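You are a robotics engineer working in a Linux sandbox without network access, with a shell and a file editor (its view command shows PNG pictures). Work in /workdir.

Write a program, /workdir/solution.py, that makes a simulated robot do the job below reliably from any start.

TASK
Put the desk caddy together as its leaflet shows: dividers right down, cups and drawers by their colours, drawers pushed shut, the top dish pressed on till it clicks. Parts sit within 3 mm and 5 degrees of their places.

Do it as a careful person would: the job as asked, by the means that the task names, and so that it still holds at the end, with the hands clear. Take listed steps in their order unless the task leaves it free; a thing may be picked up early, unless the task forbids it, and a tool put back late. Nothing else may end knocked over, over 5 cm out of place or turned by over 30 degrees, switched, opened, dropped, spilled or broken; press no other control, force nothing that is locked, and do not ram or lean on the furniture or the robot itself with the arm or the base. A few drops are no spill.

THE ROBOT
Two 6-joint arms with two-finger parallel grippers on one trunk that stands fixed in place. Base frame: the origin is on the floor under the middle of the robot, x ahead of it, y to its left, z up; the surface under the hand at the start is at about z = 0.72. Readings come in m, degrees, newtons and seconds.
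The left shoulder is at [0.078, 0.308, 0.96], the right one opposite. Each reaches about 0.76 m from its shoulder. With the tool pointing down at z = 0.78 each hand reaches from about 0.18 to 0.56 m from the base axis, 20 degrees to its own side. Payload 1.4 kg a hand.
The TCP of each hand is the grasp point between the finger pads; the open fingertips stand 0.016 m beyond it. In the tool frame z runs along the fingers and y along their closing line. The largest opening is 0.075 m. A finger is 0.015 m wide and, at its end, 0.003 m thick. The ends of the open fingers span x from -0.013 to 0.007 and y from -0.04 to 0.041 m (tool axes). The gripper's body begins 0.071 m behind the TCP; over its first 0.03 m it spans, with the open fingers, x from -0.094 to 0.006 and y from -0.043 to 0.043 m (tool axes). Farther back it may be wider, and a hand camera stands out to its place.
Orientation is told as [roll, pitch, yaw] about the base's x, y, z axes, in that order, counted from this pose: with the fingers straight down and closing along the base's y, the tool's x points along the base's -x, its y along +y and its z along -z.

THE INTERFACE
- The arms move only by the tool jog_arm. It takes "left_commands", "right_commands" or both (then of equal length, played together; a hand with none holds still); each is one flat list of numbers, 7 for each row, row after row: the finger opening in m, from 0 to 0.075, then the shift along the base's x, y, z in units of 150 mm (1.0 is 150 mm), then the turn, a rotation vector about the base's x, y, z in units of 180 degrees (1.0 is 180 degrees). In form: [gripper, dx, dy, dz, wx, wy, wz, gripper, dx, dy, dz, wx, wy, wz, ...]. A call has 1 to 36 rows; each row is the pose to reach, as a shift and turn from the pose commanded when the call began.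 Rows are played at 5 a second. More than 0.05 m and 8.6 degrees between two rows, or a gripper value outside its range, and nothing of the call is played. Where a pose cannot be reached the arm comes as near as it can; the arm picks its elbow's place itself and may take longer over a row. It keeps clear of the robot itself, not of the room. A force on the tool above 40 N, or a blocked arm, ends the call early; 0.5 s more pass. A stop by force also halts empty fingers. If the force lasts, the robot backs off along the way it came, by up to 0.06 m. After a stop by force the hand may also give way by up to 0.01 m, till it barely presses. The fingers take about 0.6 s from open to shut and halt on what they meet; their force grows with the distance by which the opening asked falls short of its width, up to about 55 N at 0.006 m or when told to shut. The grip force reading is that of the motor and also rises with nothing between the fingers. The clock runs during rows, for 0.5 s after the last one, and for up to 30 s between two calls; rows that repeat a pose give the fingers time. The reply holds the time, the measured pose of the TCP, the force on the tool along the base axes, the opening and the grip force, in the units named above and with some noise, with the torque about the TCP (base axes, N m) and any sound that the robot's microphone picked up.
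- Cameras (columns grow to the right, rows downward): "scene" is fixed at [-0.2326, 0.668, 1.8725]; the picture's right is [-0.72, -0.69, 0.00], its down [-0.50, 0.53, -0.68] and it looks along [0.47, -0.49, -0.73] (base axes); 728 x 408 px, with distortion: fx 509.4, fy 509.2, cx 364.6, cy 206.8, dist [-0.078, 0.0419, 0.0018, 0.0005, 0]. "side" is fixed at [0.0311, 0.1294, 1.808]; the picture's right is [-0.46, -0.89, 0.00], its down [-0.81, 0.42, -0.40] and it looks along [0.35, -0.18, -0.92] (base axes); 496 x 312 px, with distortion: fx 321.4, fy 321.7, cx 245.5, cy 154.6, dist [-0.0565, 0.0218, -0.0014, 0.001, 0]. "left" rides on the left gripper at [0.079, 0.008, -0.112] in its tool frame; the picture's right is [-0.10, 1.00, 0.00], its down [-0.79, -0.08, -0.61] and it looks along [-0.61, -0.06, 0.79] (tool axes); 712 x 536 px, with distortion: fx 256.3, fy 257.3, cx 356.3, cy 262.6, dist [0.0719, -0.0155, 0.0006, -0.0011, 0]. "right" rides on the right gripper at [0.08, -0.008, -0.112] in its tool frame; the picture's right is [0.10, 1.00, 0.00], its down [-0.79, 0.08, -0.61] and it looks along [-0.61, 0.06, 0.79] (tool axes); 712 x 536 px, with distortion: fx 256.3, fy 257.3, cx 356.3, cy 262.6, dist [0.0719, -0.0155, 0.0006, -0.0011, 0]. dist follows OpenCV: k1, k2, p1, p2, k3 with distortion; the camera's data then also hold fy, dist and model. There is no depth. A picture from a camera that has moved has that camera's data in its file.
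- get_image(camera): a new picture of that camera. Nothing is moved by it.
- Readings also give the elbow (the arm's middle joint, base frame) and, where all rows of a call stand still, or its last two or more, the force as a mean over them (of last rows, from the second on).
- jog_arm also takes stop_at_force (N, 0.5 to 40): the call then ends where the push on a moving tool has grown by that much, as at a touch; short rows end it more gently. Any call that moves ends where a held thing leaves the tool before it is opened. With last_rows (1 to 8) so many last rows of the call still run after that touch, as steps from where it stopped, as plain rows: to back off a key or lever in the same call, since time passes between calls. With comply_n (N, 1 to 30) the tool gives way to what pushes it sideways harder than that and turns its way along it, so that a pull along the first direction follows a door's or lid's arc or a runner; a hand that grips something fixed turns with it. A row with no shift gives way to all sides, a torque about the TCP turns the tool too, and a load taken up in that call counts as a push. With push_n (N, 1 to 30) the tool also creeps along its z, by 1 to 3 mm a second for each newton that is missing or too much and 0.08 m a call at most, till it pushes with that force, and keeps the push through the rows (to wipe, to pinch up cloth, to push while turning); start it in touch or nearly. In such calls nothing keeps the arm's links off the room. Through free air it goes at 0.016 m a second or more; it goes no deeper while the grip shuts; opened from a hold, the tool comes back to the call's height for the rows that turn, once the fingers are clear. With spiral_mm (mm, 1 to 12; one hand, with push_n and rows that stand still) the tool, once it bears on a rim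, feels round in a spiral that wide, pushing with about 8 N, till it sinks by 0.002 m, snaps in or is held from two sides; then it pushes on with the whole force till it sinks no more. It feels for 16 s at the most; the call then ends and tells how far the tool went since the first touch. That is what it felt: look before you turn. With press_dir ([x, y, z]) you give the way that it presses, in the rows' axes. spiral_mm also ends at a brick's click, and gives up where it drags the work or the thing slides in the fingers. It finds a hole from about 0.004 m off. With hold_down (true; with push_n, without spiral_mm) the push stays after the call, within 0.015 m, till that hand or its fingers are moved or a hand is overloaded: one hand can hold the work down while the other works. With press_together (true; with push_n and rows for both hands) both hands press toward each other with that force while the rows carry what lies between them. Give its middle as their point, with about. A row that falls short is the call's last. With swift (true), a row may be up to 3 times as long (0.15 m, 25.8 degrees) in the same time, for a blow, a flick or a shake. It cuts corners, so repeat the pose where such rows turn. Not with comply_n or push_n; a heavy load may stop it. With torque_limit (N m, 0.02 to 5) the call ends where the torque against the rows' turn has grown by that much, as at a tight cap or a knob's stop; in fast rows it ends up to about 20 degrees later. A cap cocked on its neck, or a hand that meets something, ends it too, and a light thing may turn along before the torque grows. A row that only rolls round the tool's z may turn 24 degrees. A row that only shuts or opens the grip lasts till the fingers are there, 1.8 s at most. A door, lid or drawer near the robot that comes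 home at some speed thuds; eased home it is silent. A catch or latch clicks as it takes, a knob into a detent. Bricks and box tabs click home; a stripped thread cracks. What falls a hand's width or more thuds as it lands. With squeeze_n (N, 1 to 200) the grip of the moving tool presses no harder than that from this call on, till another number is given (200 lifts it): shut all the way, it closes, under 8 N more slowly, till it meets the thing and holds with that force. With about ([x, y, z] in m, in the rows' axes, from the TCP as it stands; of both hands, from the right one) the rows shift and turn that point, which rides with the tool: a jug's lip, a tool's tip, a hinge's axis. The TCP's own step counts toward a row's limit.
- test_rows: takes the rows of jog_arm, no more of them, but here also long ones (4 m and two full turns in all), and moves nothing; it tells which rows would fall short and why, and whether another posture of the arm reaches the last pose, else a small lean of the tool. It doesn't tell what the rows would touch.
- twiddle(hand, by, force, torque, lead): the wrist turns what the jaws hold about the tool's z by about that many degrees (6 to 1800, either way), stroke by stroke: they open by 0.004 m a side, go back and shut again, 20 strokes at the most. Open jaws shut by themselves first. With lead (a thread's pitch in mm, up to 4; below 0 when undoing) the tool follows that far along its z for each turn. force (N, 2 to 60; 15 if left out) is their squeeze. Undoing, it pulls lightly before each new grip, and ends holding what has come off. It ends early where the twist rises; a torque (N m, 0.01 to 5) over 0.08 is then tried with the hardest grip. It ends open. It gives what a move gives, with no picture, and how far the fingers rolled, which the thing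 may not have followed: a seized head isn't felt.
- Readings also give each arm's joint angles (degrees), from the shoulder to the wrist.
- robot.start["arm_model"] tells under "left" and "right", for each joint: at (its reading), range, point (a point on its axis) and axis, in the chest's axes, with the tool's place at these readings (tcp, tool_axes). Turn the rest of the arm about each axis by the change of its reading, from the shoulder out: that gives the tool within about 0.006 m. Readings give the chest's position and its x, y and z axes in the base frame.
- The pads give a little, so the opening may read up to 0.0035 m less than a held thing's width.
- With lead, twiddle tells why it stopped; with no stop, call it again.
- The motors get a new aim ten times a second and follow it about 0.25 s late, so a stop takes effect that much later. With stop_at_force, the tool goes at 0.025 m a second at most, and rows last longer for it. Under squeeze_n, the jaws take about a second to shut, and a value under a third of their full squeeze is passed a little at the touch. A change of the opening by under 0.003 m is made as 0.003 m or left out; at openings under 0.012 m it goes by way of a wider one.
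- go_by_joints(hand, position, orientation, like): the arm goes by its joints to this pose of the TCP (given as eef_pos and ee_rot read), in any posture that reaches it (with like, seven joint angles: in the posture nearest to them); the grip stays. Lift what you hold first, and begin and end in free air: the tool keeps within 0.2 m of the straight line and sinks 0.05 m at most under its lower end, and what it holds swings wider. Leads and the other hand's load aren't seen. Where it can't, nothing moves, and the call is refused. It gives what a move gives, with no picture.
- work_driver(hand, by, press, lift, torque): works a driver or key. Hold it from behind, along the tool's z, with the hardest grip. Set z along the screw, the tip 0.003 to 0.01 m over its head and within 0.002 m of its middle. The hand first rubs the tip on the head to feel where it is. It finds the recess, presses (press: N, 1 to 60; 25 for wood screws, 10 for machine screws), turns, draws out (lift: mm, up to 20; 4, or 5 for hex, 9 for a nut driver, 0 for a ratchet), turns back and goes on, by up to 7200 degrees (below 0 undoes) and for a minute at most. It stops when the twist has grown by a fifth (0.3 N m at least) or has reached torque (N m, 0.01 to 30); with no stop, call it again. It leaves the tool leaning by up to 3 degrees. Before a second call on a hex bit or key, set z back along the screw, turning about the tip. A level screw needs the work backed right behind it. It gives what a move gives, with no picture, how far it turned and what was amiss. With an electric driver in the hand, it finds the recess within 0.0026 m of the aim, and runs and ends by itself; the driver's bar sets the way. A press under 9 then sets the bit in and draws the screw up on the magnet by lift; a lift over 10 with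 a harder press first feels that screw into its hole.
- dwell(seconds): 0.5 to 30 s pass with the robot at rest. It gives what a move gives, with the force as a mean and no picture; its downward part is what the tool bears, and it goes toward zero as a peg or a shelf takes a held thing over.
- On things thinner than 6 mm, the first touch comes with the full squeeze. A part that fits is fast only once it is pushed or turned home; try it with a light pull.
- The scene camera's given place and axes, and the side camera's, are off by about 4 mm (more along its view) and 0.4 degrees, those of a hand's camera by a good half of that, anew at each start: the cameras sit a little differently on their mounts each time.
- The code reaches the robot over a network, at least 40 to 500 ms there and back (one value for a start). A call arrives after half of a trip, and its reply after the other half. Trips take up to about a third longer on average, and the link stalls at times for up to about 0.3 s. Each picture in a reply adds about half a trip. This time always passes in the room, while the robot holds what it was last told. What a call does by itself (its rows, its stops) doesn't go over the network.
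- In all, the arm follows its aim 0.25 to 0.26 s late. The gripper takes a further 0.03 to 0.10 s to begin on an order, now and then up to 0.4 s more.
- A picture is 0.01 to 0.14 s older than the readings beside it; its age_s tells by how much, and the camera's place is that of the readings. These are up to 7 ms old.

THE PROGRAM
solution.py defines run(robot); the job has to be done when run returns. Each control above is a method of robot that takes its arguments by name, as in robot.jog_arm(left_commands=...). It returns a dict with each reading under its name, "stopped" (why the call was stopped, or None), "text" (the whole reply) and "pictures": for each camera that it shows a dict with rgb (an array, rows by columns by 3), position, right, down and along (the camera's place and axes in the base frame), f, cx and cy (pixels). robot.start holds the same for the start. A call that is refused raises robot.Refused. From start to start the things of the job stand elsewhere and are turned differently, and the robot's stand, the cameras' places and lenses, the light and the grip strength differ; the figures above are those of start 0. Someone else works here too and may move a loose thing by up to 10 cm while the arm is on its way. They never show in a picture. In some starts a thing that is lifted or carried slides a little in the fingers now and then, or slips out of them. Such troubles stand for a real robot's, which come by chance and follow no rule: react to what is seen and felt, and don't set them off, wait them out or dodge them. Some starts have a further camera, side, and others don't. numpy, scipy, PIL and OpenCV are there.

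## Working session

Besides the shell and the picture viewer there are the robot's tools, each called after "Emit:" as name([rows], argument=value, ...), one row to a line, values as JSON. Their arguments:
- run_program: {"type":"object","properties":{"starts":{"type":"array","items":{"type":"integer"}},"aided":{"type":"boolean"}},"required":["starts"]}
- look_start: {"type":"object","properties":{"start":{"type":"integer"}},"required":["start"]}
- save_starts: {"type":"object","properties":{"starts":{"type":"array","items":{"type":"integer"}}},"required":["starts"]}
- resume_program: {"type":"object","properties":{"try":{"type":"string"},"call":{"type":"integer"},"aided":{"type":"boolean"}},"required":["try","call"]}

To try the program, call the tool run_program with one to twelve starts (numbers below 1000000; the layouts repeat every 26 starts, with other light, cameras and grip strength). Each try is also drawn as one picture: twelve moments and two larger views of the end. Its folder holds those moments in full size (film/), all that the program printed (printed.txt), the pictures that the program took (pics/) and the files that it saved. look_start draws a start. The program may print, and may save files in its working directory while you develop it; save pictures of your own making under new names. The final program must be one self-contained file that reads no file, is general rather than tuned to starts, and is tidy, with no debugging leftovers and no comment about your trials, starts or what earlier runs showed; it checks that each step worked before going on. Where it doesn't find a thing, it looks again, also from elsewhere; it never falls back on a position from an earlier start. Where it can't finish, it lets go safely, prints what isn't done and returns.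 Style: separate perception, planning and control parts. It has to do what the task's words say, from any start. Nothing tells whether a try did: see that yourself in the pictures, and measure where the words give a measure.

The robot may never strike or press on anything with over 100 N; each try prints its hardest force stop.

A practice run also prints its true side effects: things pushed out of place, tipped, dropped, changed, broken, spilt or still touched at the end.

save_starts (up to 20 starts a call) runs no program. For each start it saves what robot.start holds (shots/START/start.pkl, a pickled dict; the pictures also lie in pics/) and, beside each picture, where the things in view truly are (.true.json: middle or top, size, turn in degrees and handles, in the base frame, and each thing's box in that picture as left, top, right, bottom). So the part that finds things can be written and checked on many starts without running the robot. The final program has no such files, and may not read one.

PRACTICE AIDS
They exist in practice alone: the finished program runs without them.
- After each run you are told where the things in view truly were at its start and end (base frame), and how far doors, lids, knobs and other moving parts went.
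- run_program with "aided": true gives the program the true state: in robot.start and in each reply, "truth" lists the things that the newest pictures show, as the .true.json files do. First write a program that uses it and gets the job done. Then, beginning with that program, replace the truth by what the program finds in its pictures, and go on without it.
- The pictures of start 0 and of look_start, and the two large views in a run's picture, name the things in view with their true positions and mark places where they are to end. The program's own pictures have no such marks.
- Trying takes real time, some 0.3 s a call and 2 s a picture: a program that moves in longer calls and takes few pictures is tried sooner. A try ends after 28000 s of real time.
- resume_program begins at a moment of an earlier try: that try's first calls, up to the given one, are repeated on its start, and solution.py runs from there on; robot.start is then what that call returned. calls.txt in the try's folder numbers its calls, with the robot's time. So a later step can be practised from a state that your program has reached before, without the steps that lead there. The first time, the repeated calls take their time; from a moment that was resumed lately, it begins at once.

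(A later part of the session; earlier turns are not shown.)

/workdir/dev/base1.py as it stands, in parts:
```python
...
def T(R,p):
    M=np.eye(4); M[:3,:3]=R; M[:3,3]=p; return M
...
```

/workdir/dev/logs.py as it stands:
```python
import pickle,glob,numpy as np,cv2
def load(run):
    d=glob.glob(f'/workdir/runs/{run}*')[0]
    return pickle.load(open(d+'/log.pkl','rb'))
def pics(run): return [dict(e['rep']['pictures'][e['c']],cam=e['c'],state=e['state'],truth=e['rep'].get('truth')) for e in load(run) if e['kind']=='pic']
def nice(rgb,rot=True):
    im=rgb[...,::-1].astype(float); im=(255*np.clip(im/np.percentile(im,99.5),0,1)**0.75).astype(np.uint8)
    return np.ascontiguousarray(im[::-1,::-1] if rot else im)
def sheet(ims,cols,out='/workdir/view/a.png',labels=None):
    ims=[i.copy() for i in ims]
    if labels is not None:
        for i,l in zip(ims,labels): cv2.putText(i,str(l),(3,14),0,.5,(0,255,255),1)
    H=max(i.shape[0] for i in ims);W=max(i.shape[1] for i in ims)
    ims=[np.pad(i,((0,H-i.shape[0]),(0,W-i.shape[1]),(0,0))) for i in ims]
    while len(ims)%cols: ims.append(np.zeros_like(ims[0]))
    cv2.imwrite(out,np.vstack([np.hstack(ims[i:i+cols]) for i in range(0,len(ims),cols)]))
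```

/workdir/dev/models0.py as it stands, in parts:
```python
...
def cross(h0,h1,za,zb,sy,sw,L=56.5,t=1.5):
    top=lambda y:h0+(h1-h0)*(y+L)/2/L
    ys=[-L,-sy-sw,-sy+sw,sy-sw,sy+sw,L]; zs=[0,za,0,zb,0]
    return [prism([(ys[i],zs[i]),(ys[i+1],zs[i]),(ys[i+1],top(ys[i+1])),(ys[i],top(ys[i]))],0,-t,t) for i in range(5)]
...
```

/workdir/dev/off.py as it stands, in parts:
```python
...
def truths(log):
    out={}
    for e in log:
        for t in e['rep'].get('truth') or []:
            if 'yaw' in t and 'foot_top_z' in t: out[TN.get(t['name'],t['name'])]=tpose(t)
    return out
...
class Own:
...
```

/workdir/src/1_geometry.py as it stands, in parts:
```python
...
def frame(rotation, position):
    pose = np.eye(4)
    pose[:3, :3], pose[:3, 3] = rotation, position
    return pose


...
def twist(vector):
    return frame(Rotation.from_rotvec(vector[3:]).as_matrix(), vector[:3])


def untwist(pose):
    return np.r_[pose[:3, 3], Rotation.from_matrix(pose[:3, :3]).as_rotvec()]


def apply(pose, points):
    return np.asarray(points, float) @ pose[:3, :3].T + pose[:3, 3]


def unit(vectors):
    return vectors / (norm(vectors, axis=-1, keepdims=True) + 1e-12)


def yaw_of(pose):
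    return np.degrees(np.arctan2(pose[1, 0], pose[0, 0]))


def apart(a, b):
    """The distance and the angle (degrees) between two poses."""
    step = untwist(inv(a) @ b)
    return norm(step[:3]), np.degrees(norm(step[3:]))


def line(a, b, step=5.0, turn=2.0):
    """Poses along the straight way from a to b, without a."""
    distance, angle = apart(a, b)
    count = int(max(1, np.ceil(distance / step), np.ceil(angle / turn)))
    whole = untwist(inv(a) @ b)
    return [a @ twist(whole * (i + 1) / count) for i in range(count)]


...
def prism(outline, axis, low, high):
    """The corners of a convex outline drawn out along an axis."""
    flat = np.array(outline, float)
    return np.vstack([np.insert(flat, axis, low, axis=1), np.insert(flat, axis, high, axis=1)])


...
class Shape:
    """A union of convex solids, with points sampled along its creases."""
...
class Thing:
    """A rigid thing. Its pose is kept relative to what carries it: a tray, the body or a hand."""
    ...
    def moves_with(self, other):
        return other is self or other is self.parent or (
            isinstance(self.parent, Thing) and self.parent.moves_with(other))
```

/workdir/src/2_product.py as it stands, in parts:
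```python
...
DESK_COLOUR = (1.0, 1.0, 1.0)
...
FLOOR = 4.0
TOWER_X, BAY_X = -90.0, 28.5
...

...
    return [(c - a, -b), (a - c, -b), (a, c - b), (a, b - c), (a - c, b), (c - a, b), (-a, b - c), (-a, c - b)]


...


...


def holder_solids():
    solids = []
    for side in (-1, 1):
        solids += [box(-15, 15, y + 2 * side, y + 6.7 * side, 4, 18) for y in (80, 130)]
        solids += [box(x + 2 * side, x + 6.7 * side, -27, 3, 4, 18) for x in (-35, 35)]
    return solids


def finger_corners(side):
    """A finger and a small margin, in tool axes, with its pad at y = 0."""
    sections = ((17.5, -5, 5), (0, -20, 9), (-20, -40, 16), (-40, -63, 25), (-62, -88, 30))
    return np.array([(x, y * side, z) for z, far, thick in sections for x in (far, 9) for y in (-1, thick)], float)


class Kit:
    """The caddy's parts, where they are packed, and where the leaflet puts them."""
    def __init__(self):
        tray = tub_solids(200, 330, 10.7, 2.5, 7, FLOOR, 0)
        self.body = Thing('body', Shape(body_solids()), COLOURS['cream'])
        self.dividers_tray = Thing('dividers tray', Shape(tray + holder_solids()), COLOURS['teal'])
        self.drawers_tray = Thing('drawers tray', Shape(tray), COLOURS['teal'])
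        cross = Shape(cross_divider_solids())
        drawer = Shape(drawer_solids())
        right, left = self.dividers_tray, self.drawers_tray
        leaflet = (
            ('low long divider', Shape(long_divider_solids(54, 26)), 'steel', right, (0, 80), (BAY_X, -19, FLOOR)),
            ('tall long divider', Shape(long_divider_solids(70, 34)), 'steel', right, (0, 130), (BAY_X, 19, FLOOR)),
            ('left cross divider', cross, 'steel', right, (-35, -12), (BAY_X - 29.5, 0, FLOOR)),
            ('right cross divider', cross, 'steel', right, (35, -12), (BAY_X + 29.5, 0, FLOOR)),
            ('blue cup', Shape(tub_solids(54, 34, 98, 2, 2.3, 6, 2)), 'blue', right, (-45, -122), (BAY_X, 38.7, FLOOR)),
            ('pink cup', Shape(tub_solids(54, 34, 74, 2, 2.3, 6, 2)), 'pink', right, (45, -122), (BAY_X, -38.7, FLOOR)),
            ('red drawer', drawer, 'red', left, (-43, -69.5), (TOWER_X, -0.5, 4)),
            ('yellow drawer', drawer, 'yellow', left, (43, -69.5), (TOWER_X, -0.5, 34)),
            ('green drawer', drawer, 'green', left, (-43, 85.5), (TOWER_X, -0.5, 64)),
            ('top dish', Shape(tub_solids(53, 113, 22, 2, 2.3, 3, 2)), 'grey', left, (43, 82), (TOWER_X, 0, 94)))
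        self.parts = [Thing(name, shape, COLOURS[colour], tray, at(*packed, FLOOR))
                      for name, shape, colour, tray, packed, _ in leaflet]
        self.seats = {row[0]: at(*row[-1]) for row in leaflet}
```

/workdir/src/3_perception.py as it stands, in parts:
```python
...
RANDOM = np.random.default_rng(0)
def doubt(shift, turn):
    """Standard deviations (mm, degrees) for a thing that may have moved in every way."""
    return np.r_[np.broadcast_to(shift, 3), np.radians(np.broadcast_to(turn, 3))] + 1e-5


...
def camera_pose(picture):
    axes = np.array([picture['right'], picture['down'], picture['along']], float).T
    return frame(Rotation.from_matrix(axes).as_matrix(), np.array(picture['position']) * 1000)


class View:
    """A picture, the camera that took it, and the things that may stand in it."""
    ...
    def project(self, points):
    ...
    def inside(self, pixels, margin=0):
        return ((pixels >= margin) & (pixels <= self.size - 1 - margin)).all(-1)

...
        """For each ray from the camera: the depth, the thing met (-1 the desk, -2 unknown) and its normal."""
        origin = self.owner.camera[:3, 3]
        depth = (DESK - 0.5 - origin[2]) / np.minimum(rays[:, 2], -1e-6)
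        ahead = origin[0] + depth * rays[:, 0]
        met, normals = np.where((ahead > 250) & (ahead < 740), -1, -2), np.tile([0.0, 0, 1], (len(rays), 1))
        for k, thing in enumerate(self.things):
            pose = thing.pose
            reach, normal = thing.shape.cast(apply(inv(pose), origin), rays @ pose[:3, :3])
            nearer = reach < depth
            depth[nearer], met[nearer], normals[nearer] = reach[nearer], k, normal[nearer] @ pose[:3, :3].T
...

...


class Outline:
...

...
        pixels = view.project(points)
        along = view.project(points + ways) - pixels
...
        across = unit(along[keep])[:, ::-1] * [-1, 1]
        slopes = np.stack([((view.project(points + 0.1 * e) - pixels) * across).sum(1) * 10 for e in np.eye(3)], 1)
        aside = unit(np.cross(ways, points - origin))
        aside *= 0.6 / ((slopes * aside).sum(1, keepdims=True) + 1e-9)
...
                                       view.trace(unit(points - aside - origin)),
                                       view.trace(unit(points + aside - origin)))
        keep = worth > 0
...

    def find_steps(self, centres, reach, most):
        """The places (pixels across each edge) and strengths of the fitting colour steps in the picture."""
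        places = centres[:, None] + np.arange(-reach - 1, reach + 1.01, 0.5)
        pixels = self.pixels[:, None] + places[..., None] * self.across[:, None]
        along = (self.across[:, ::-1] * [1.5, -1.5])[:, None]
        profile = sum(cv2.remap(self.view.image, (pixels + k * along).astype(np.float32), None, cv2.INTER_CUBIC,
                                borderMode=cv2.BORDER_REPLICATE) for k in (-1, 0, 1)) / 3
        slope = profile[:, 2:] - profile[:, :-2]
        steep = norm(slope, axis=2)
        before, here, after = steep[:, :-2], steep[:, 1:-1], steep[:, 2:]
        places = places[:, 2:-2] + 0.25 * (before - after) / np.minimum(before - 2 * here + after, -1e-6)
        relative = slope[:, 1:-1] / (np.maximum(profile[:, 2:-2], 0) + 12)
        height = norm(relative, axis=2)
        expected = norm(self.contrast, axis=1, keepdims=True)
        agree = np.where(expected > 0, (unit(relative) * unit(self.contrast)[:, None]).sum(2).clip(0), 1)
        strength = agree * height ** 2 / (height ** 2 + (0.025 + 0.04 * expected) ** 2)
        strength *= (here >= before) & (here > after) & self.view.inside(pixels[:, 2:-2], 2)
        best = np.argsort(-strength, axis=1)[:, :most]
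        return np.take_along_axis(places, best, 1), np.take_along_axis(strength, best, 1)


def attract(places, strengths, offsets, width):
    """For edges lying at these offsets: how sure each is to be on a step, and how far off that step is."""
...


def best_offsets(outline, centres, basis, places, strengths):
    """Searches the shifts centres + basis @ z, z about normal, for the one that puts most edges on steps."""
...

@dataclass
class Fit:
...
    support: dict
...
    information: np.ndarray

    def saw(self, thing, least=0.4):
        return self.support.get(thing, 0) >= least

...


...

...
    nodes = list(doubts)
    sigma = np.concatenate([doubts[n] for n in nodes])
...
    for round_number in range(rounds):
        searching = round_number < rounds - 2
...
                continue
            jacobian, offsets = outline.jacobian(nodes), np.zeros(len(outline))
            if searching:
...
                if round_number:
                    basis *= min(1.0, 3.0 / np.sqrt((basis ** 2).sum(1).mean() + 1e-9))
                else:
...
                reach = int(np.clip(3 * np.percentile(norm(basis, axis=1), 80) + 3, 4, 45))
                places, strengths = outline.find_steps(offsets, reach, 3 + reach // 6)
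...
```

View /workdir/view/a.png

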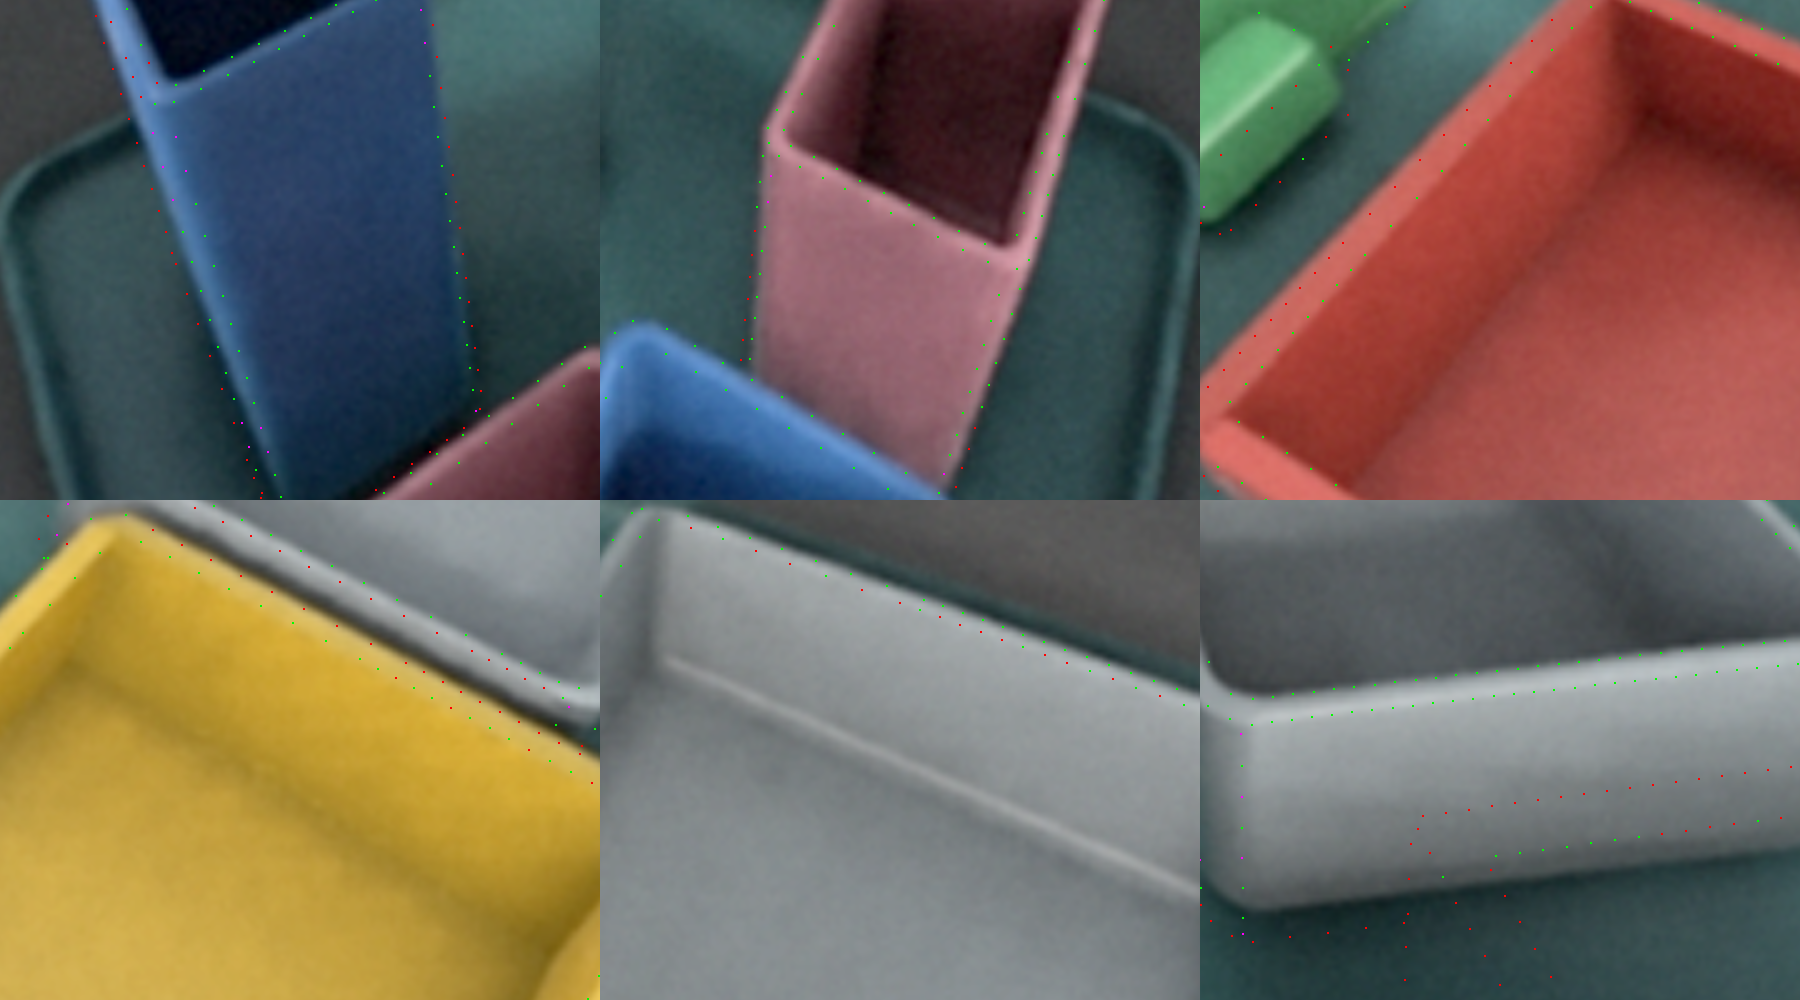

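```bash
cd /workdir/src
python3 - <<'EOF'
import re
s=open('2_product.py').read()
a=s.index("COLOURS = "); b=s.index("FLOOR = ")
s=s[:a]+"""COLOURS = {'cream': (2.8, 2.7, 2.36), 'teal': (0.65, 1.0, 1.0), 'steel': (1.45, 1.6, 1.68),
           'grey': (1.68, 1.82, 1.88), 'blue': (0.6, 1.0, 1.6), 'pink': (1.55, 0.98, 1.08),
           'red': (1.55, 0.57, 0.51), 'yellow': (2.3, 1.8, 0.6), 'green': (0.81, 1.52, 0.96),
           'black': (0.92, 0.92, 0.9)}
"""+s[b:]
a=s.index("def tub_solids"); b=s.index("def holder_solids")
s=s[:a]+'''def ring(width, depth, inset, corner):
    """The outline of a rectangle whose corners are cut off."""
    a, b, c = width / 2 - inset, depth / 2 - inset, max(corner - 0.6 * inset, 0.3)
    return [(c - a, -b), (a - c, -b), (a, c - b), (a, b - c), (a - c, b), (c - a, b), (-a, b - c), (-a, c - b)]


def tub_solids(width, depth, height, wall, corner, foot, taper):
    """An open box with rounded corners, on a foot that tapers."""
    outer, inner = ring(width, depth, 0, corner), ring(width, depth, wall, corner)
    base = np.vstack([np.insert(ring(width, depth, taper, corner), 2, 0, axis=1), np.insert(outer, 2, foot, axis=1)])
    return [base] + [prism([outer[i - 1], outer[i], inner[i], inner[i - 1]], 2, foot, height) for i in range(8)]


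def drawer_solids():
    nose = np.vstack([prism([(-26.5, 0), (26.5, 0), (26.5, 26), (-26.5, 26)], 1, 54, 54)[:4],
                      prism([(-24.5, 2), (24.5, 2), (24.5, 24), (-24.5, 24)], 1, 57, 57)[:4]])
    return [box(-26.5, 26.5, -57, 54, 0, 3), box(-26.5, -23.5, -57, 54, 3, 26), box(23.5, 26.5, -57, 54, 3, 26),
            box(-23.5, 23.5, -57, -54, 3, 26), box(-9, 9, -71, -57, 8, 18), nose]


'''+s[b:]
s=s.replace("tub_solids(200, 330, 10.7, 2.5, FLOOR, 5)","tub_solids(200, 330, 10.7, 2.5, 7, FLOOR, 0)")
s=s.replace("Shape(tub_solids(53, 114, 26, 3, 3) + [box(-9, 9, -71, -57, 8, 18)])","Shape(drawer_solids())")
s=s.replace("tub_solids(54, 34, 98, 2, 3, 2)","tub_solids(54, 34, 98, 2, 2.3, 6, 2)").replace("tub_solids(54, 34, 74, 2, 3, 2)","tub_solids(54, 34, 74, 2, 2.3, 6, 2)")
s=s.replace("tub_solids(53, 113, 22, 2, 2, 2.5)","tub_solids(53, 113, 22, 2, 2.3, 3, 2)")
open('2_product.py','w').write(s)

s=open('3_perception.py').read()
a=s.index("class Outline"); b=s.index("    def find_steps")
s=s[:a]+'''    def likeness(self, colour):
        """How well each pixel fits a colour, taking the grey desk and gripper as the reference."""
        grid = np.mgrid[-1.1:1.1:40j, -0.9:0.9:30j].reshape(2, -1).T
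        rays = unit(np.c_[grid, np.ones(len(grid))]) @ self.owner.camera[:3, :3].T
        met = self.trace(rays)[1]
        pixels = self.project(self.owner.camera[:3, 3] + 100 * rays)
        grey = np.array([t.name == 'hand' for t in self.things] + [False, True])[met] & self.inside(pixels)
        reference = np.median(self.image[tuple(pixels[grey].astype(int).T[::-1])], axis=0)
        error = np.log((cv2.GaussianBlur(self.image, (0, 0), 1.0) + 2) / (reference + 2) / colour)
        hue = np.log(colour) - np.log(colour).mean()
        bright = error.mean(2)
        along = error @ unit(hue)
        aside = error @ np.cross(unit(hue), unit(np.ones(3)))
        return np.exp(-0.5 * ((bright / 0.55) ** 2 + (along / (0.05 + 0.4 * norm(hue))) ** 2
                              + (aside / (0.05 + 0.15 * norm(hue))) ** 2))


class Outline:
    """The edges of some things that a view should show, and the contrast expected across each."""

    def __init__(self, view, things, gap=3.0):
        self.view, self.things = view, things
        origin = view.owner.camera[:3, 3]
        points = np.vstack([apply(t.pose, t.shape.points) for t in things])
        ways = np.vstack([t.shape.ways @ t.pose[:3, :3].T for t in things])
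        ranks = np.concatenate([t.shape.ranks for t in things])
        whose = np.repeat(np.arange(len(things)), [len(t.shape.ranks) for t in things])
        pixels = view.project(points)
        along = view.project(points + ways) - pixels
        stride = 2 ** np.ceil(np.log2(np.maximum(gap / (Shape.SPACING * norm(along, axis=1) + 0.05), 1)))
        keep = np.flatnonzero(view.inside(pixels, 5) & (ranks % stride == 0))
        keep = keep[view.trace(unit(points[keep] - origin))[0] > norm(points[keep] - origin, axis=1) - 0.4]
        points, ways, pixels, whose = points[keep], ways[keep], pixels[keep], whose[keep]
        across = unit(along[keep])[:, ::-1] * [-1, 1]
        slopes = np.stack([((view.project(points + 0.1 * e) - pixels) * across).sum(1) * 10 for e in np.eye(3)], 1)
        aside = unit(np.cross(ways, points - origin))
        aside *= 0.6 / ((slopes * aside).sum(1, keepdims=True) + 1e-9)
        contrast, worth = self._expect(np.array([view.things.index(t) for t in things])[whose],
                                       view.trace(unit(points - aside - origin)),
                                       view.trace(unit(points + aside - origin)))
        keep = worth > 0
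        self.points, self.pixels, self.across, self.whose = points[keep], pixels[keep], across[keep], whose[keep]
        self.slopes, self.contrast, self.worth = slopes[keep], contrast[keep], worth[keep]

    def __len__(self):
        return len(self.points)

    def _expect(self, own, before, after):
        """The step in log colour across each edge (zero where its sign is unknown) and how much the edge counts."""
        things = self.view.things
        colours = np.log([t.colour for t in things] + [DESK_COLOUR] * 2)
        hands = np.array([t.name == 'hand' for t in things] + [False] * 2)
        (depth_a, met_a, normal_a), (depth_b, met_b, normal_b) = before, after
        jump = np.abs(depth_b - depth_a) > 5
        front = np.where(jump, np.sign(depth_a - depth_b), 0)
        shading = 0.25 * (normal_b - normal_a)[:, 2] + 0.15 * front * np.where(front > 0, normal_b.T, normal_a.T)[2]
        contrast = colours[met_b] - colours[met_a] + shading[:, None]
        strong = norm(contrast, axis=1)
        unsure = (met_a == -2) | (met_b == -2) | (strong < 0.2)
        worth = np.where(unsure, 0.35, np.clip(0.4 + 0.6 * strong, 0, 1))
        rounded = (met_a == met_b) & ~jump & ((normal_a * normal_b).sum(1) > 0.5)
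        worth[((met_a != own) & (met_b != own)) | hands[met_a] | hands[met_b] | rounded] = 0
        return np.where(unsure[:, None], 0, contrast), worth

    def jacobian(self, nodes):
        """How far each edge moves across itself, in pixels, as each node is nudged in its own axes."""
        blocks = []
        for node in nodes:
            sign = np.array([[int(t.moves_with(node)) - int(node is self.view.owner)] for t in self.things])
            pose, slopes = node.pose, self.slopes * sign[self.whose]
            blocks += [slopes @ pose[:3, :3], np.cross(self.points - pose[:3, 3], slopes) @ pose[:3, :3]]
        return np.hstack(blocks)

'''+s[b:]
s=s.replace("and the normal's height.","and its normal.").replace("-1, -2), np.ones(len(rays))","-1, -2), np.tile([0.0, 0, 1], (len(rays), 1))").replace("met, upward =","met, normals =")
s=s.replace("upward[nearer] = reach[nearer], k, normal[nearer] @ pose[2, :3]","normals[nearer] = reach[nearer], k, normal[nearer] @ pose[:3, :3].T").replace("return depth, met, upward","return depth, met, normals")
s=s.replace("def trace(self, rays, things=None):","def trace(self, rays):").replace("enumerate(self.things if things is None else things)","enumerate(self.things)")
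s=s.replace("        return depth, met, normals\n\n\n","        return depth, met, normals\n\n")
a=s.index("@dataclass\nclass Fit")
s=s[:a]+'''@dataclass
class Fit:
    """For each thing, the share of its edges that were found and how many were looked for."""
    support: dict
    amount: dict
    information: np.ndarray

    def saw(self, thing, least=0.4):
        return self.support.get(thing, 0) >= least

    def overall(self, things):
        amounts = [self.amount.get(t, 0) for t in things]
        return np.dot(amounts, [self.support.get(t, 0) for t in things]) / (sum(amounts) + 20)


def fit_edges(views, groups, doubts, rounds=4):
    """Corrects the poses of doubtful things and hands so that the things' edges lie on the pictures' edges.

    The groups of things are matched in their order, each within the doubt that those before it have left."""
    nodes = list(doubts)
    sigma = np.concatenate([doubts[n] for n in nodes])
    prior, moved = np.diag(1 / sigma ** 2), np.zeros(len(sigma))
    for round_number in range(rounds):
        searching = round_number < rounds - 2
        normal, pull = prior.copy(), -prior @ moved
        found, amount = {}, {}
        for things, view in itertools.product(filter(None, groups), views):
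            outline = Outline(view, things, 5.0 if searching else 3.0)
            if outline.worth.sum() < 5:
                continue
            jacobian, offsets = outline.jacobian(nodes), np.zeros(len(outline))
            if searching:
                room = np.linalg.cholesky(inv(prior + 0.05 * (normal - prior)))
                u, s, _ = np.linalg.svd(jacobian @ room, full_matrices=False)
                basis = (u * s)[:, :9]
                if round_number:
                    basis *= min(1.0, 3.0 / np.sqrt((basis ** 2).sum(1).mean() + 1e-9))
                else:
                    offsets = jacobian @ np.linalg.solve(normal, pull)
                reach = int(np.clip(3 * np.percentile(norm(basis, axis=1), 80) + 3, 4, 45))
                places, strengths = outline.find_steps(offsets, reach, 3 + reach // 6)
                offsets = best_offsets(outline, offsets, basis, places, strengths)
            else:
                places, strengths = outline.find_steps(offsets, 3, 3)
            sure, gaps, likeness = attract(places, strengths, offsets, 1.0)
            for k, thing in enumerate(things):
                worth = outline.worth * (outline.whose == k)
                found[thing] = found.get(thing, 0) + likeness @ worth
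                amount[thing] = amount.get(thing, 0) + worth.sum()
                if likeness @ worth > 0.3 * worth.sum() + 0.5:
                    weights = sure * worth / (0.25 + sure @ worth / 120)
                    normal += jacobian.T @ (weights[:, None] * jacobian)
                    pull += jacobian.T @ (weights * (offsets + gaps))
        step = np.linalg.solve(normal, pull)
        moved += step
        for node, nudge in zip(nodes, step.reshape(-1, 6)):
            node.local = node.local @ twist(nudge)
    return Fit({t: found[t] / (amount[t] + 2) for t in found}, amount, normal)


def colour_guesses(view, thing, pose, reach, turn, count):
    """The best places, by colour alone, for a thing that rests like `pose`, up to a reach and a turn from it."""
    shape = thing.shape
    likeness = cv2.GaussianBlur(view.likeness(thing.colour), (0, 0), 1.5)
    points = shape.points[RANDOM.integers(len(shape.points), size=90)] - shape.middle
    half = (shape.high - shape.low) / 2
    size = half.max()
    inner = apply(pose, shape.middle + points * np.maximum(1 - 0.07 * size / half, 0)) - pose[:3, 3]
    outer = apply(pose, shape.middle + points * (1 + (5 + 0.06 * size) / half)) - pose[:3, 3]
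    steps = np.arange(-reach, reach + 1, 3 + size / 30)
    shifts = np.array([(x, y, 0) for x in steps for y in steps]) + pose[:3, 3]
    yaws = np.arange(-turn, turn + 1, np.clip(600 / size, 4, 10))
    scores = []
    for yaw in yaws:
        pixels = view.project(shifts[:, None] + apply(at(yaw=yaw), np.vstack([inner, outer])))
        column, row = np.moveaxis(pixels.round().clip(0, view.size - 1).astype(int), -1, 0)
        values = likeness[row, column] * view.inside(pixels)
        scores.append(values[:, :len(inner)].mean(1) - 0.8 * values[:, len(inner):].mean(1))
    scores, guesses = np.array(scores), []
    for _ in range(count):
        i, j = np.unravel_index(scores.argmax(), scores.shape)
        guesses.append(frame(at(yaw=yaws[i])[:3, :3] @ pose[:3, :3], shifts[j]))
        scores[np.ix_(np.abs(yaws - yaws[i]) < 11, norm(shifts - shifts[j], axis=1) < 8 + size / 10)] = -1
    return guesses


def search(view, group, rests, reach, turn, doubts, count=4):
    """Looks widely for the first thing of a group, and leaves it at the best place if it was found."""
    thing = group[0]
    before = {node: node.local for node in [thing, *doubts]}
    best, best_score = before, 0.38
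    for guess in [g for rest in rests for g in colour_guesses(view, thing, rest, reach, turn, count)]:
        thing.put(guess, thing.parent)
        upright = np.abs(guess[2, :3])
        score = fit_edges([view], [group], {thing: doubt(7 * (1 - upright), 5 * upright), **doubts}, 5).overall(group)
        if score > best_score:
            best, best_score = {node: node.local for node in before}, score
        for node, local in before.items():
            node.local = local
    for node, local in best.items():
        node.local = local
    return best is not before


@dataclass
class Sighting:
    """Where a hand's camera stood relative to a thing, at some joint readings."""
    arm: object
    joints: np.ndarray
    thing: Thing
    camera: np.ndarray
    whitener: np.ndarray


def calibrate(arms, sightings):
    """Finds each arm's joint zero errors and camera mount, and the places of the sighted things."""
    things = list(dict.fromkeys(s.thing for s in sightings))
    spread = np.r_[np.radians([2.5] * 6), doubt(2.0, 0.25)]

    def unpack(x):
        errors = x[:12 * len(arms)].reshape(-1, 12) * spread
        places = x[12 * len(arms):].reshape(-1, 3)
        return ({arm: (e[:6], arm.told_mount @ twist(e[6:])) for arm, e in zip(arms, errors)},
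                {t: at(px, py, DESK, yaw=yaw) for t, (px, py, yaw) in zip(things, places)})

    def residuals(x):
        models, places = unpack(x)
        out = [x[:12 * len(arms)]]
        for s in sightings:
            offsets, mount = models[s.arm]
            miss = s.whitener @ untwist(mount @ inv(places[s.thing] @ s.camera) @ s.arm.forward(s.joints + offsets))
            out.append(miss / (1 + miss @ miss / 25) ** 0.25)
        return np.concatenate(out)

    start = np.concatenate([np.zeros(12 * len(arms))] + [[*t.pose[:2, 3], yaw_of(t.pose)] for t in things])
    models, places = unpack(least_squares(residuals, start, x_scale='jac', max_nfev=25).x)
    for arm, (offsets, mount) in models.items():
        arm.offsets, arm.mount, arm.local = offsets, mount, np.eye(4)
    for thing, pose in places.items():
        thing.local = pose

'''
open('3_perception.py','w').write(s)
EOF
cat > 4_control.py <<'EOF'

# ======================================================================== arm control

UPPER_ARM, FOREARM, WRIST_LINK = 264.0, (245.0, 0.0, 60.0), 74.0
FOREARM_LENGTH, FOREARM_BEND = norm(FOREARM), np.arctan2(FOREARM[2], FOREARM[0])
TOOL = np.array([44.0, 0.0, 166.2])
JOINT_LIMITS = np.radians([[-140, -88, -76, -88, -88, -118], [140, 118, 85, 88, 88, 118]])
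SLIDING_LAG = np.radians([0.17, 0.70, 0.35, 0.25, 0.25, 0.13])
STICKING_LAG = np.radians([0.50, 1.05, 0.80, 0.60, 0.50, 0.40])
STIFFNESS = np.array([80.0, 80.0, 80.0, 10.0, 10.0, 10.0]) * 1000
FULLY_OPEN = 75.0


class Setback(Exception):
    """A step went otherwise than planned."""


def spin(axis, angle):
    return Rotation.from_rotvec(np.eye(3)[axis] * angle).as_matrix()


class Arm:
    """One arm. Its poses are true ones: the readings, corrected by the calibration and the last picture."""

    def __init__(self, robot, side):
        self.robot, self.side = robot, side
        self.sign = 1 if side == 'left' else -1
        self.shoulder = np.array([60.0, 300.0 * self.sign, 960.0])
        self.offsets, self.sag, self.local = np.zeros(6), np.zeros(6), np.eye(4)
        self.fingers = [Thing('hand', Shape([finger_corners(s)], False), COLOURS['black'], self) for s in (-1, 1)]
        self.palm = Thing('hand', Shape([box(-97, 12, -66, 66, -170, -58)], False), COLOURS['black'], self)
        self.aim = self._read(robot.start)
        self.mount = self.told_mount = inv(self.aim) @ camera_pose(robot.start['pictures'][side])
        self.asked_opening, self.heard = min(self.opening, FULLY_OPEN), ''

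    # ---- kinematics

    def forward(self, q):
        swing = spin(2, q[0])
        link = swing @ spin(1, q[1] + q[2] + q[3])
        axes = link @ spin(2, q[4]) @ spin(0, q[5]) @ spin(1, np.pi / 2)
        reach = [20, 0, 0] + spin(1, q[1]) @ [0, 0, UPPER_ARM] + spin(1, q[1] + q[2]) @ FOREARM
        return frame(axes, self.shoulder + swing @ reach + link @ [WRIST_LINK, 0, 0] + axes @ TOOL)

    def inverse(self, pose):
        """The joint angles for a pose; for one that is too far away the elbow bends backward, past its limit."""
        wrist = pose[:3, 3] - pose[:3, :3] @ TOOL - self.shoulder
        swing = np.arctan2(wrist[1], wrist[0])
        axes = spin(2, -swing) @ pose[:3, :3] @ spin(1, -np.pi / 2)
        pitch = np.arctan2(-axes[2, 0], axes[0, 0])
        out, up = norm(wrist[:2]) - 20 - WRIST_LINK * np.cos(pitch), wrist[2] + WRIST_LINK * np.sin(pitch)
        cosine = (out ** 2 + up ** 2 - UPPER_ARM ** 2 - FOREARM_LENGTH ** 2) / (2 * UPPER_ARM * FOREARM_LENGTH)
        bend = np.arccos(max(cosine, -1)) if cosine <= 1 else 1 - cosine
        upper = np.arctan2(out, up) - np.arctan2(FOREARM_LENGTH * np.sin(bend),
                                                 UPPER_ARM + FOREARM_LENGTH * np.cos(bend))
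        elbow = bend - np.pi / 2 + FOREARM_BEND
        return np.array([swing, upper, elbow, pitch - upper - elbow, np.arcsin(np.clip(axes[1, 0], -1, 1)),
                         np.arctan2(-axes[1, 2], axes[1, 1])])

    @property
    def pose(self):
        key = (self.joints + self.offsets).tobytes()
        if key != self._known[0]:
            self._known = key, self.forward(self.joints + self.offsets)
        return self._known[1] @ self.local

    _known = (None, None)

    @property
    def camera(self):
        return self.pose @ self.mount

    def joints_for(self, pose):
        return self.inverse(pose @ inv(self.local)) - self.offsets

    def ease(self, pose):
        """How many degrees a pose leaves to the nearest joint limit; below zero if the arm cannot take it."""
        q = self.joints_for(pose)
        spare = np.minimum(q - JOINT_LIMITS[0], JOINT_LIMITS[1] - q) - np.radians([0, 0, 6, 0, 0, 0])
        spare[2] = min(spare[2], spare[2] + self.offsets[2])
        for tool in (pose, self.forward(q)):
            x, _, z = (tool @ self.mount)[:3, 3]
            spare = np.r_[spare, np.radians(max(x - 194, z - 950))]
        return np.degrees(spare.min())

    def yielding(self, pose, force):
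        """The joint shifts that make the soft arm exert a force (N) at the TCP."""
        q = self.joints_for(pose)
        levers = np.array([self.forward(q + 1e-4 * e)[:3, 3] - self.forward(q)[:3, 3] for e in np.eye(6)]) / 1e-4
        return levers @ force / STIFFNESS

    # ---- calls to the robot

    def _read(self, reply):
        told = at(*np.array(reply[self.side + '_eef_pos']) * 1000, *reply[self.side + '_ee_rot']) @ FINGERS_DOWN
        self.joints, self.opening = self.inverse(told), reply[self.side + '_opening'] * 1000
        for finger, side in zip(self.fingers, (-1, 1)):
            finger.local = at(y=side * self.opening / 2)
        return told

    def picture(self):
        picture = self.robot.get_image(camera=self.side)['pictures'][self.side]
        self.joints = self.inverse(camera_pose(picture) @ inv(self.told_mount))
        return picture

    def _play(self, joint_rows, **options):
        """Sends rows of joint aims, cut so that none is too long."""
        poses, last = [], self.aim
        for q in joint_rows:
            poses += line(last, self.forward(q), 48, 8.3)
            last = poses[-1]
        for first in range(0, len(poses), 36):
            rows = []
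            for pose in poses[first:first + 36]:
                turn = Rotation.from_matrix(pose[:3, :3] @ self.aim[:3, :3].T).as_rotvec()
                rows += [self.asked_opening / 1000, *(pose - self.aim)[:3, 3] / 150, *turn / np.pi]
            reply = self.robot.jog_arm(**{self.side + '_commands': [float(v) for v in rows]}, **options)
            self.aim, told = pose, self._read(reply)
            self.heard += reply['text']
            dev_reply(self, reply)  #dev
            if reply['stopped'] or 'as far as the arm can' in reply['text']:
                self.aim = told
                raise Setback(f"the {self.side} arm stopped: {reply['stopped'] or 'out of reach'}")

    def jump(self, pose):
        """Goes to a pose high over the desk by the robot's own joint move, which also sets the aim anew."""
        self.local = np.eye(4)
        aim = self.forward(self.joints_for(pose))
        angles = Rotation.from_matrix((aim @ FINGERS_DOWN)[:3, :3]).as_euler('xyz', degrees=True)
        self._read(self.robot.go_by_joints(hand=self.side, position=(aim[:3, 3] / 1000).tolist(),
                                           orientation=angles.tolist()))
        self.aim = aim

    # ---- motions

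    def _lead(self, joint_rows):
        """Runs the aims ahead of a path by as much as the joints' friction holds them back."""
        lead, last, rows = np.zeros(6), self.joints, []
        for q in joint_rows:
            lead = np.clip(lead + 3 * (q - last), -SLIDING_LAG, SLIDING_LAG)
            rows.append(q + lead + self.sag)
            last = q
        return rows

    def go(self, *poses, pace=25.0):
        """Moves through free air by way of some poses; the pace is in mm a row."""
        rows, last = [], self.joints
        for pose in poses:
            if self.ease(pose) < -5:
                raise Setback(f'the {self.side} arm cannot reach a pose')
            q = self.joints_for(pose)
            distance, angle = apart(self.forward(last), self.forward(q))
            count = int(max(distance / pace, angle / pace * 4, 1)) + 1
            rows += list(np.linspace(last, q, count + 1)[1:])
            last = q
        self._play(self._lead(rows + rows[-1:]))

    def glide(self, *poses, pace=3.0, shake=0.0, start=None):
        """Moves slowly along straight lines; a slight shake keeps the joints and parts from sticking."""
        path, last = [], self.pose if start is None else start
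        for pose in poses:
            path += line(last, pose, pace, pace / 2)
            last = pose
        rows = [self.joints_for(p) for p in path + path[-1:]]
        led = np.array(self._lead(rows))
        if shake:
            swing = np.outer((-1) ** np.arange(len(rows)), STICKING_LAG * [1, 1, -1, 1, 1, 1]) * shake
            led[:-1] = ((led + rows + self.sag) / 2 + swing)[:-1]
        self._play(led)

    def quiver(self, pose, strength, push=0.0, rows=8):
        """Shakes the aim about a pose less and less, so that friction does not hold the arm off it."""
        q = self.joints_for(pose)
        swing = strength * STICKING_LAG * np.where(q >= self.joints, 1, -1)
        self._play([q + self.sag + push + swing * (1 - i / rows) * (-1) ** i for i in range(rows + 1)])

    def settle(self, pose, tolerance=0.6, probe=((0, 0, 0),), strength=1.4):
        """Brings some points of the tool frame to within a tolerance of where a pose puts them."""
        for _ in range(5):
            if norm(apply(self.pose, probe) - apply(pose, probe), axis=1).max() < tolerance:
                return
            self.quiver(pose, strength)
            self.sag = np.clip(self.sag + 0.5 * (self.joints_for(pose) - self.joints), -0.008, 0.008)

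    def press(self, pose, force, shake=0.0):
        """Builds up a force against something that the tool touches at a pose, and keeps it."""
        push, q = self.yielding(pose, force), self.joints_for(pose)
        count = 2 + int(norm(force) / 3)
        self._play(self._lead([q + push * (i + 1) / count for i in range(count)]))
        if shake:
            self.quiver(pose, shake, push)

    def relax(self):
        """Brings the aim back to where the tool is."""
        self._play(np.linspace(self.inverse(self.aim), self.joints + self.sag, 4)[1:])

    def grip(self, opening, squeeze=None):
        self.asked_opening = float(np.clip(opening, 0, FULLY_OPEN))
        self._play([self.inverse(self.aim)] * (7 if squeeze else 4), **({'squeeze_n': squeeze} if squeeze else {}))

EOF
cd ../dev; sed -i 's/o=Outline(view,t,4)/o=Outline(view,[t],4)/' off.py
cat > t11.py <<'EOF'
exec(open('/workdir/dev/off.py').read())
def dev_reply(*a): pass
class FR:
    def get_image(s,camera): return dict(pictures={camera:s.p})
for run in sorted(glob.glob('/workdir/runs/010_*'))[int(sys.argv[1])::2]:
    kit=Kit(); log=pickle.load(open(f'{run}/log.pkl','rb')); tr=truths(log); t0=time.time()
    P=[dict(e['rep']['pictures'][e['c']],cam=e['c'],state=e['state']) for e in log if e['kind']=='pic']
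    r=FR(); r.start=log[0]['rep']; arms={h:Arm(r,h) for h in('right','left')}; S=[]; known=[]; out=[]
    for i in (4,6,5,7,0,1,2,3,12,14,13,15,8,9,10,11):
        p=r.p=P[i]; a=arms[p['cam']]; a._read(p['state']); a.picture(); a.local=np.eye(4)
        t=kit.body if i%8>=4 else kit.dividers_tray if i<8 else kit.drawers_tray
        g=[t]+[q for q in kit.parts if q.parent is t]; first=t not in known
        if first: known+=g
        v=View(p,a,known+a.fingers+[a.palm])
        if first:
            t.local=at(0,0,-1000)
            ok=search(v,g,[at(500,0 if t is kit.body else 280*a.sign,DESK,yaw=-90)],160,50,{a:doubt(5,2)})
            if not ok: print('NOT FOUND',t.name); t.local=tr[t.name]
        f=fit_edges([v],[g],{a:doubt(8,2)},5); out.append(round(float(f.overall(g)),2))
        C=inv(f.information)+np.diag(doubt(.7,.15)**2)
        S.append(Sighting(a,a.joints,t,inv(t.pose)@a.camera,np.linalg.cholesky(inv(C)).T)); calibrate(list(arms.values()),S)
    print(run[-8:],out,round(time.time()-t0))
    print('  err',[(t.name[:3],*(t.pose-tr[t.name])[:2,3].round(1).tolist(),round(float(yaw_of(t.pose)-yaw_of(tr[t.name])),1)) for t in(kit.body,kit.dividers_tray,kit.drawers_tray)])
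    E=np.array([untwist(s.arm.mount@inv(s.thing.pose@s.camera)@s.arm.forward(s.joints+s.arm.offsets)) for s in S])
    print('  off',*[np.degrees(a.offsets).round(1) for a in arms.values()],'mount',*[untwist(inv(a.told_mount)@a.mount)[:3].round(1) for a in arms.values()],'rms',E[:,:3].std(0),np.degrees(E[:,3:].std(0)),'max',abs(E[:,:3]).max().round(1))
EOF
export OMP_NUM_THREADS=1; python3 t11.py 0 > /tmp/a0 2>&1 & python3 t11.py 1 > /tmp/a1 2>&1; wait; cat /tmp/a0 /tmp/a1
```

```text
0_start0 [0.74, 0.74, 0.79, 0.74, 0.68, 0.7, 0.64, 0.7, 0.71, 0.68, 0.71, 0.6, 0.63, 0.65, 0.62, 0.65] 13
  err [('bod', -2.2, -1.4, -0.5), ('div', -4.4, -2.2, 0.0), ('dra', -2.0, 0.2, 0.2)]
  off [-1.1  0.5 -0.1  0.9  1.6  1. ] [-0.2  0.3 -0.4  0.2  0.7 -1.8] mount [0.8 1.7 2. ] [ 1.9  2.2 -1. ] rms [0.74 1.   0.51] [0.22 0.2  0.14] max 2.4
_start11 [0.68, 0.71, 0.75, 0.66, 0.64, 0.69, 0.66, 0.67, 0.74, 0.75, 0.86, 0.7, 0.64, 0.7, 0.62, 0.65] 13
  err [('bod', 6.9, -5.1, -1.0), ('div', 2.2, -5.2, -0.6), ('dra', 10.1, -0.9, -0.7)]
  off [-1.1  0.3  0.2 -1.2 -0.4  3.6] [-0.7  0.4 -0.4 -2.2  0.9  1.7] mount [-0.9  1.2 -0.4] [-0.2  1.8 -5.2] rms [0.58 0.78 0.52] [0.25 0.18 0.17] max 1.6
_start23 [0.7, 0.7, 0.79, 0.7, 0.63, 0.68, 0.64, 0.65, 0.67, 0.73, 0.69, 0.59, 0.63, 0.62, 0.6, 0.63] 13
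  err [('bod', 0.3, 7.8, 0.2), ('div', 2.8, 5.8, 0.7), ('dra', -2.8, 8.5, 0.7)]
  off [-0.2  0.2 -0.2 -0.4  1.8  0.7] [ 0.3  0.5 -0.1  0.6  2.1  0.7] mount [ 1.4  2.  -3.4] [ 1.4  3.2 -3.7] rms [0.81 1.26 0.49] [0.2  0.21 0.13] max 3.8
0_start7 [0.76, 0.78, 0.82, 0.74, 0.64, 0.7, 0.65, 0.72, 0.64, 0.73, 0.74, 0.61, 0.52, 0.63, 0.6, 0.6] 14
  err [('bod', 1.5, -7.3, -0.8), ('div', -3.6, -9.3, -0.6), ('dra', 6.4, -5.0, -0.7)]
  off [-1.1  0.6  0.1  0.6 -0.3 -1.5] [-1.3  0.8 -0.7 -0.8  2.1 -0.8] mount [0.9 1.7 2.3] [ 2.3  1.7 -4.2] rms [1.51 1.03 0.48] [0.27 0.42 0.15] max 5.6
0_start1 [0.78, 0.77, 0.8, 0.76, 0.69, 0.7, 0.67, 0.71, 0.7, 0.73, 0.74, 0.61, 0.6, 0.62, 0.6, 0.62] 13
  err [('bod', 7.6, -1.7, -0.5), ('div', 6.3, -4.0, -0.3), ('dra', 6.5, 1.5, -0.1)]
  off [-0.1  0.4 -0.3 -1.3 -1.3 -0.7] [ 0.9  1.2 -0.9 -0.6 -1.1 -1.3] mount [ 2.1  1.6 -4.9] [ 1.8  1.7 -1.6] rms [0.66 0.95 0.89] [0.33 0.23 0.17] max 2.3
_start22 [0.77, 0.74, 0.8, 0.76, 0.65, 0.69, 0.63, 0.7, 0.74, 0.75, 0.76, 0.66, 0.63, 0.66, 0.61, 0.65] 13
  err [('bod', 0.9, 7.9, 1.3), ('div', 5.5, 5.3, 0.8), ('dra', -1.4, 9.4, 1.2)]
  off [ 0.9  0.4 -0.4 -1.1 -1.   3. ] [ 0.9  1.  -0.8  1.   0.8  1.8] mount [ 0.   1.6 -0.9] [-2.4  0.2 -4.1] rms [0.59 0.83 0.55] [0.25 0.23 0.14] max 1.9
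NOT FOUND dividers tray
0_start6 [0.76, 0.69, 0.77, 0.65, 0.62, 0.64, 0.63, 0.64, 0.74, 0.65, 0.67, 0.64, 0.56, 0.61, 0.59, 0.6] 15
  err [('bod', 14.0, 24.0, 3.2), ('div', 29.1, 22.3, 3.3), ('dra', -4.2, 26.0, 3.6)]
  off [ 2.8  1.2 -0.7 -6.  -0.2 -1.7] [ 4.   1.3 -0.9  3.6 -1.2  1.1] mount [2.2 4.3 2.3] [ 0.5  2.9 -5.9] rms [1.73 0.97 1.47] [0.26 0.38 0.18] max 5.6
NOT FOUND dividers tray
0_start9 [0.75, 0.73, 0.8, 0.73, 0.69, 0.69, 0.66, 0.7, 0.72, 0.69, 0.74, 0.61, 0.59, 0.62, 0.57, 0.59] 14
  err [('bod', 2.6, 3.8, 0.5), ('div', 4.0, 1.3, 0.3), ('dra', 3.7, 5.1, 0.3)]
  off [ 0.3  0.2 -0.1 -0.7 -1.2  3.4] [-0.7  0.8 -0.5 -0.8  3.6  0.2] mount [-1.4  0.7 -3.2] [ 1.6  2.4 -3.4] rms [0.91 1.2  0.61] [0.31 0.24 0.17] max 3.2
```

```bash
cd /workdir/dev; cat > t12.py <<'EOF'
exec(open('/workdir/dev/off.py').read())
ims=[]
for run in sorted(glob.glob('/workdir/runs/010_*'))[:6]:
    log=pickle.load(open(f'{run}/log.pkl','rb'))
    P=[dict(e['rep']['pictures'][e['c']],cam=e['c'],state=e['state']) for e in log if e['kind']=='pic']
    p=P[6]; o=Own(p); v=View(p,o,[]); im=cv2.resize(logs.nice(p['rgb'],False),None,fx=3,fy=3,interpolation=cv2.INTER_CUBIC)
    for s in(-1,1):
        for X in[(7,0,16),(-3,0,16),(7,3,16),(7,0,0),(7,7,0),(7,0,-20),(7,14,-20),(-17,0,0),(-36,0,-20),(7,0,-40),(-60,0,-40),(7,22,-40)]:
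            u=v.project(apply(o.pose,[(X[0],s*(37.5+X[1]),X[2])]))[0]; cv2.circle(im,tuple(int(a) for a in np.round((u+.5)*3-.5)),2,(0,0,255),-1)
    ims.append(np.ascontiguousarray(im[::-1,::-1][3*190:3*330,3*190:3*490]))
logs.sheet(ims,2)
EOF
python3 t12.py
```

```text
(no output)
```

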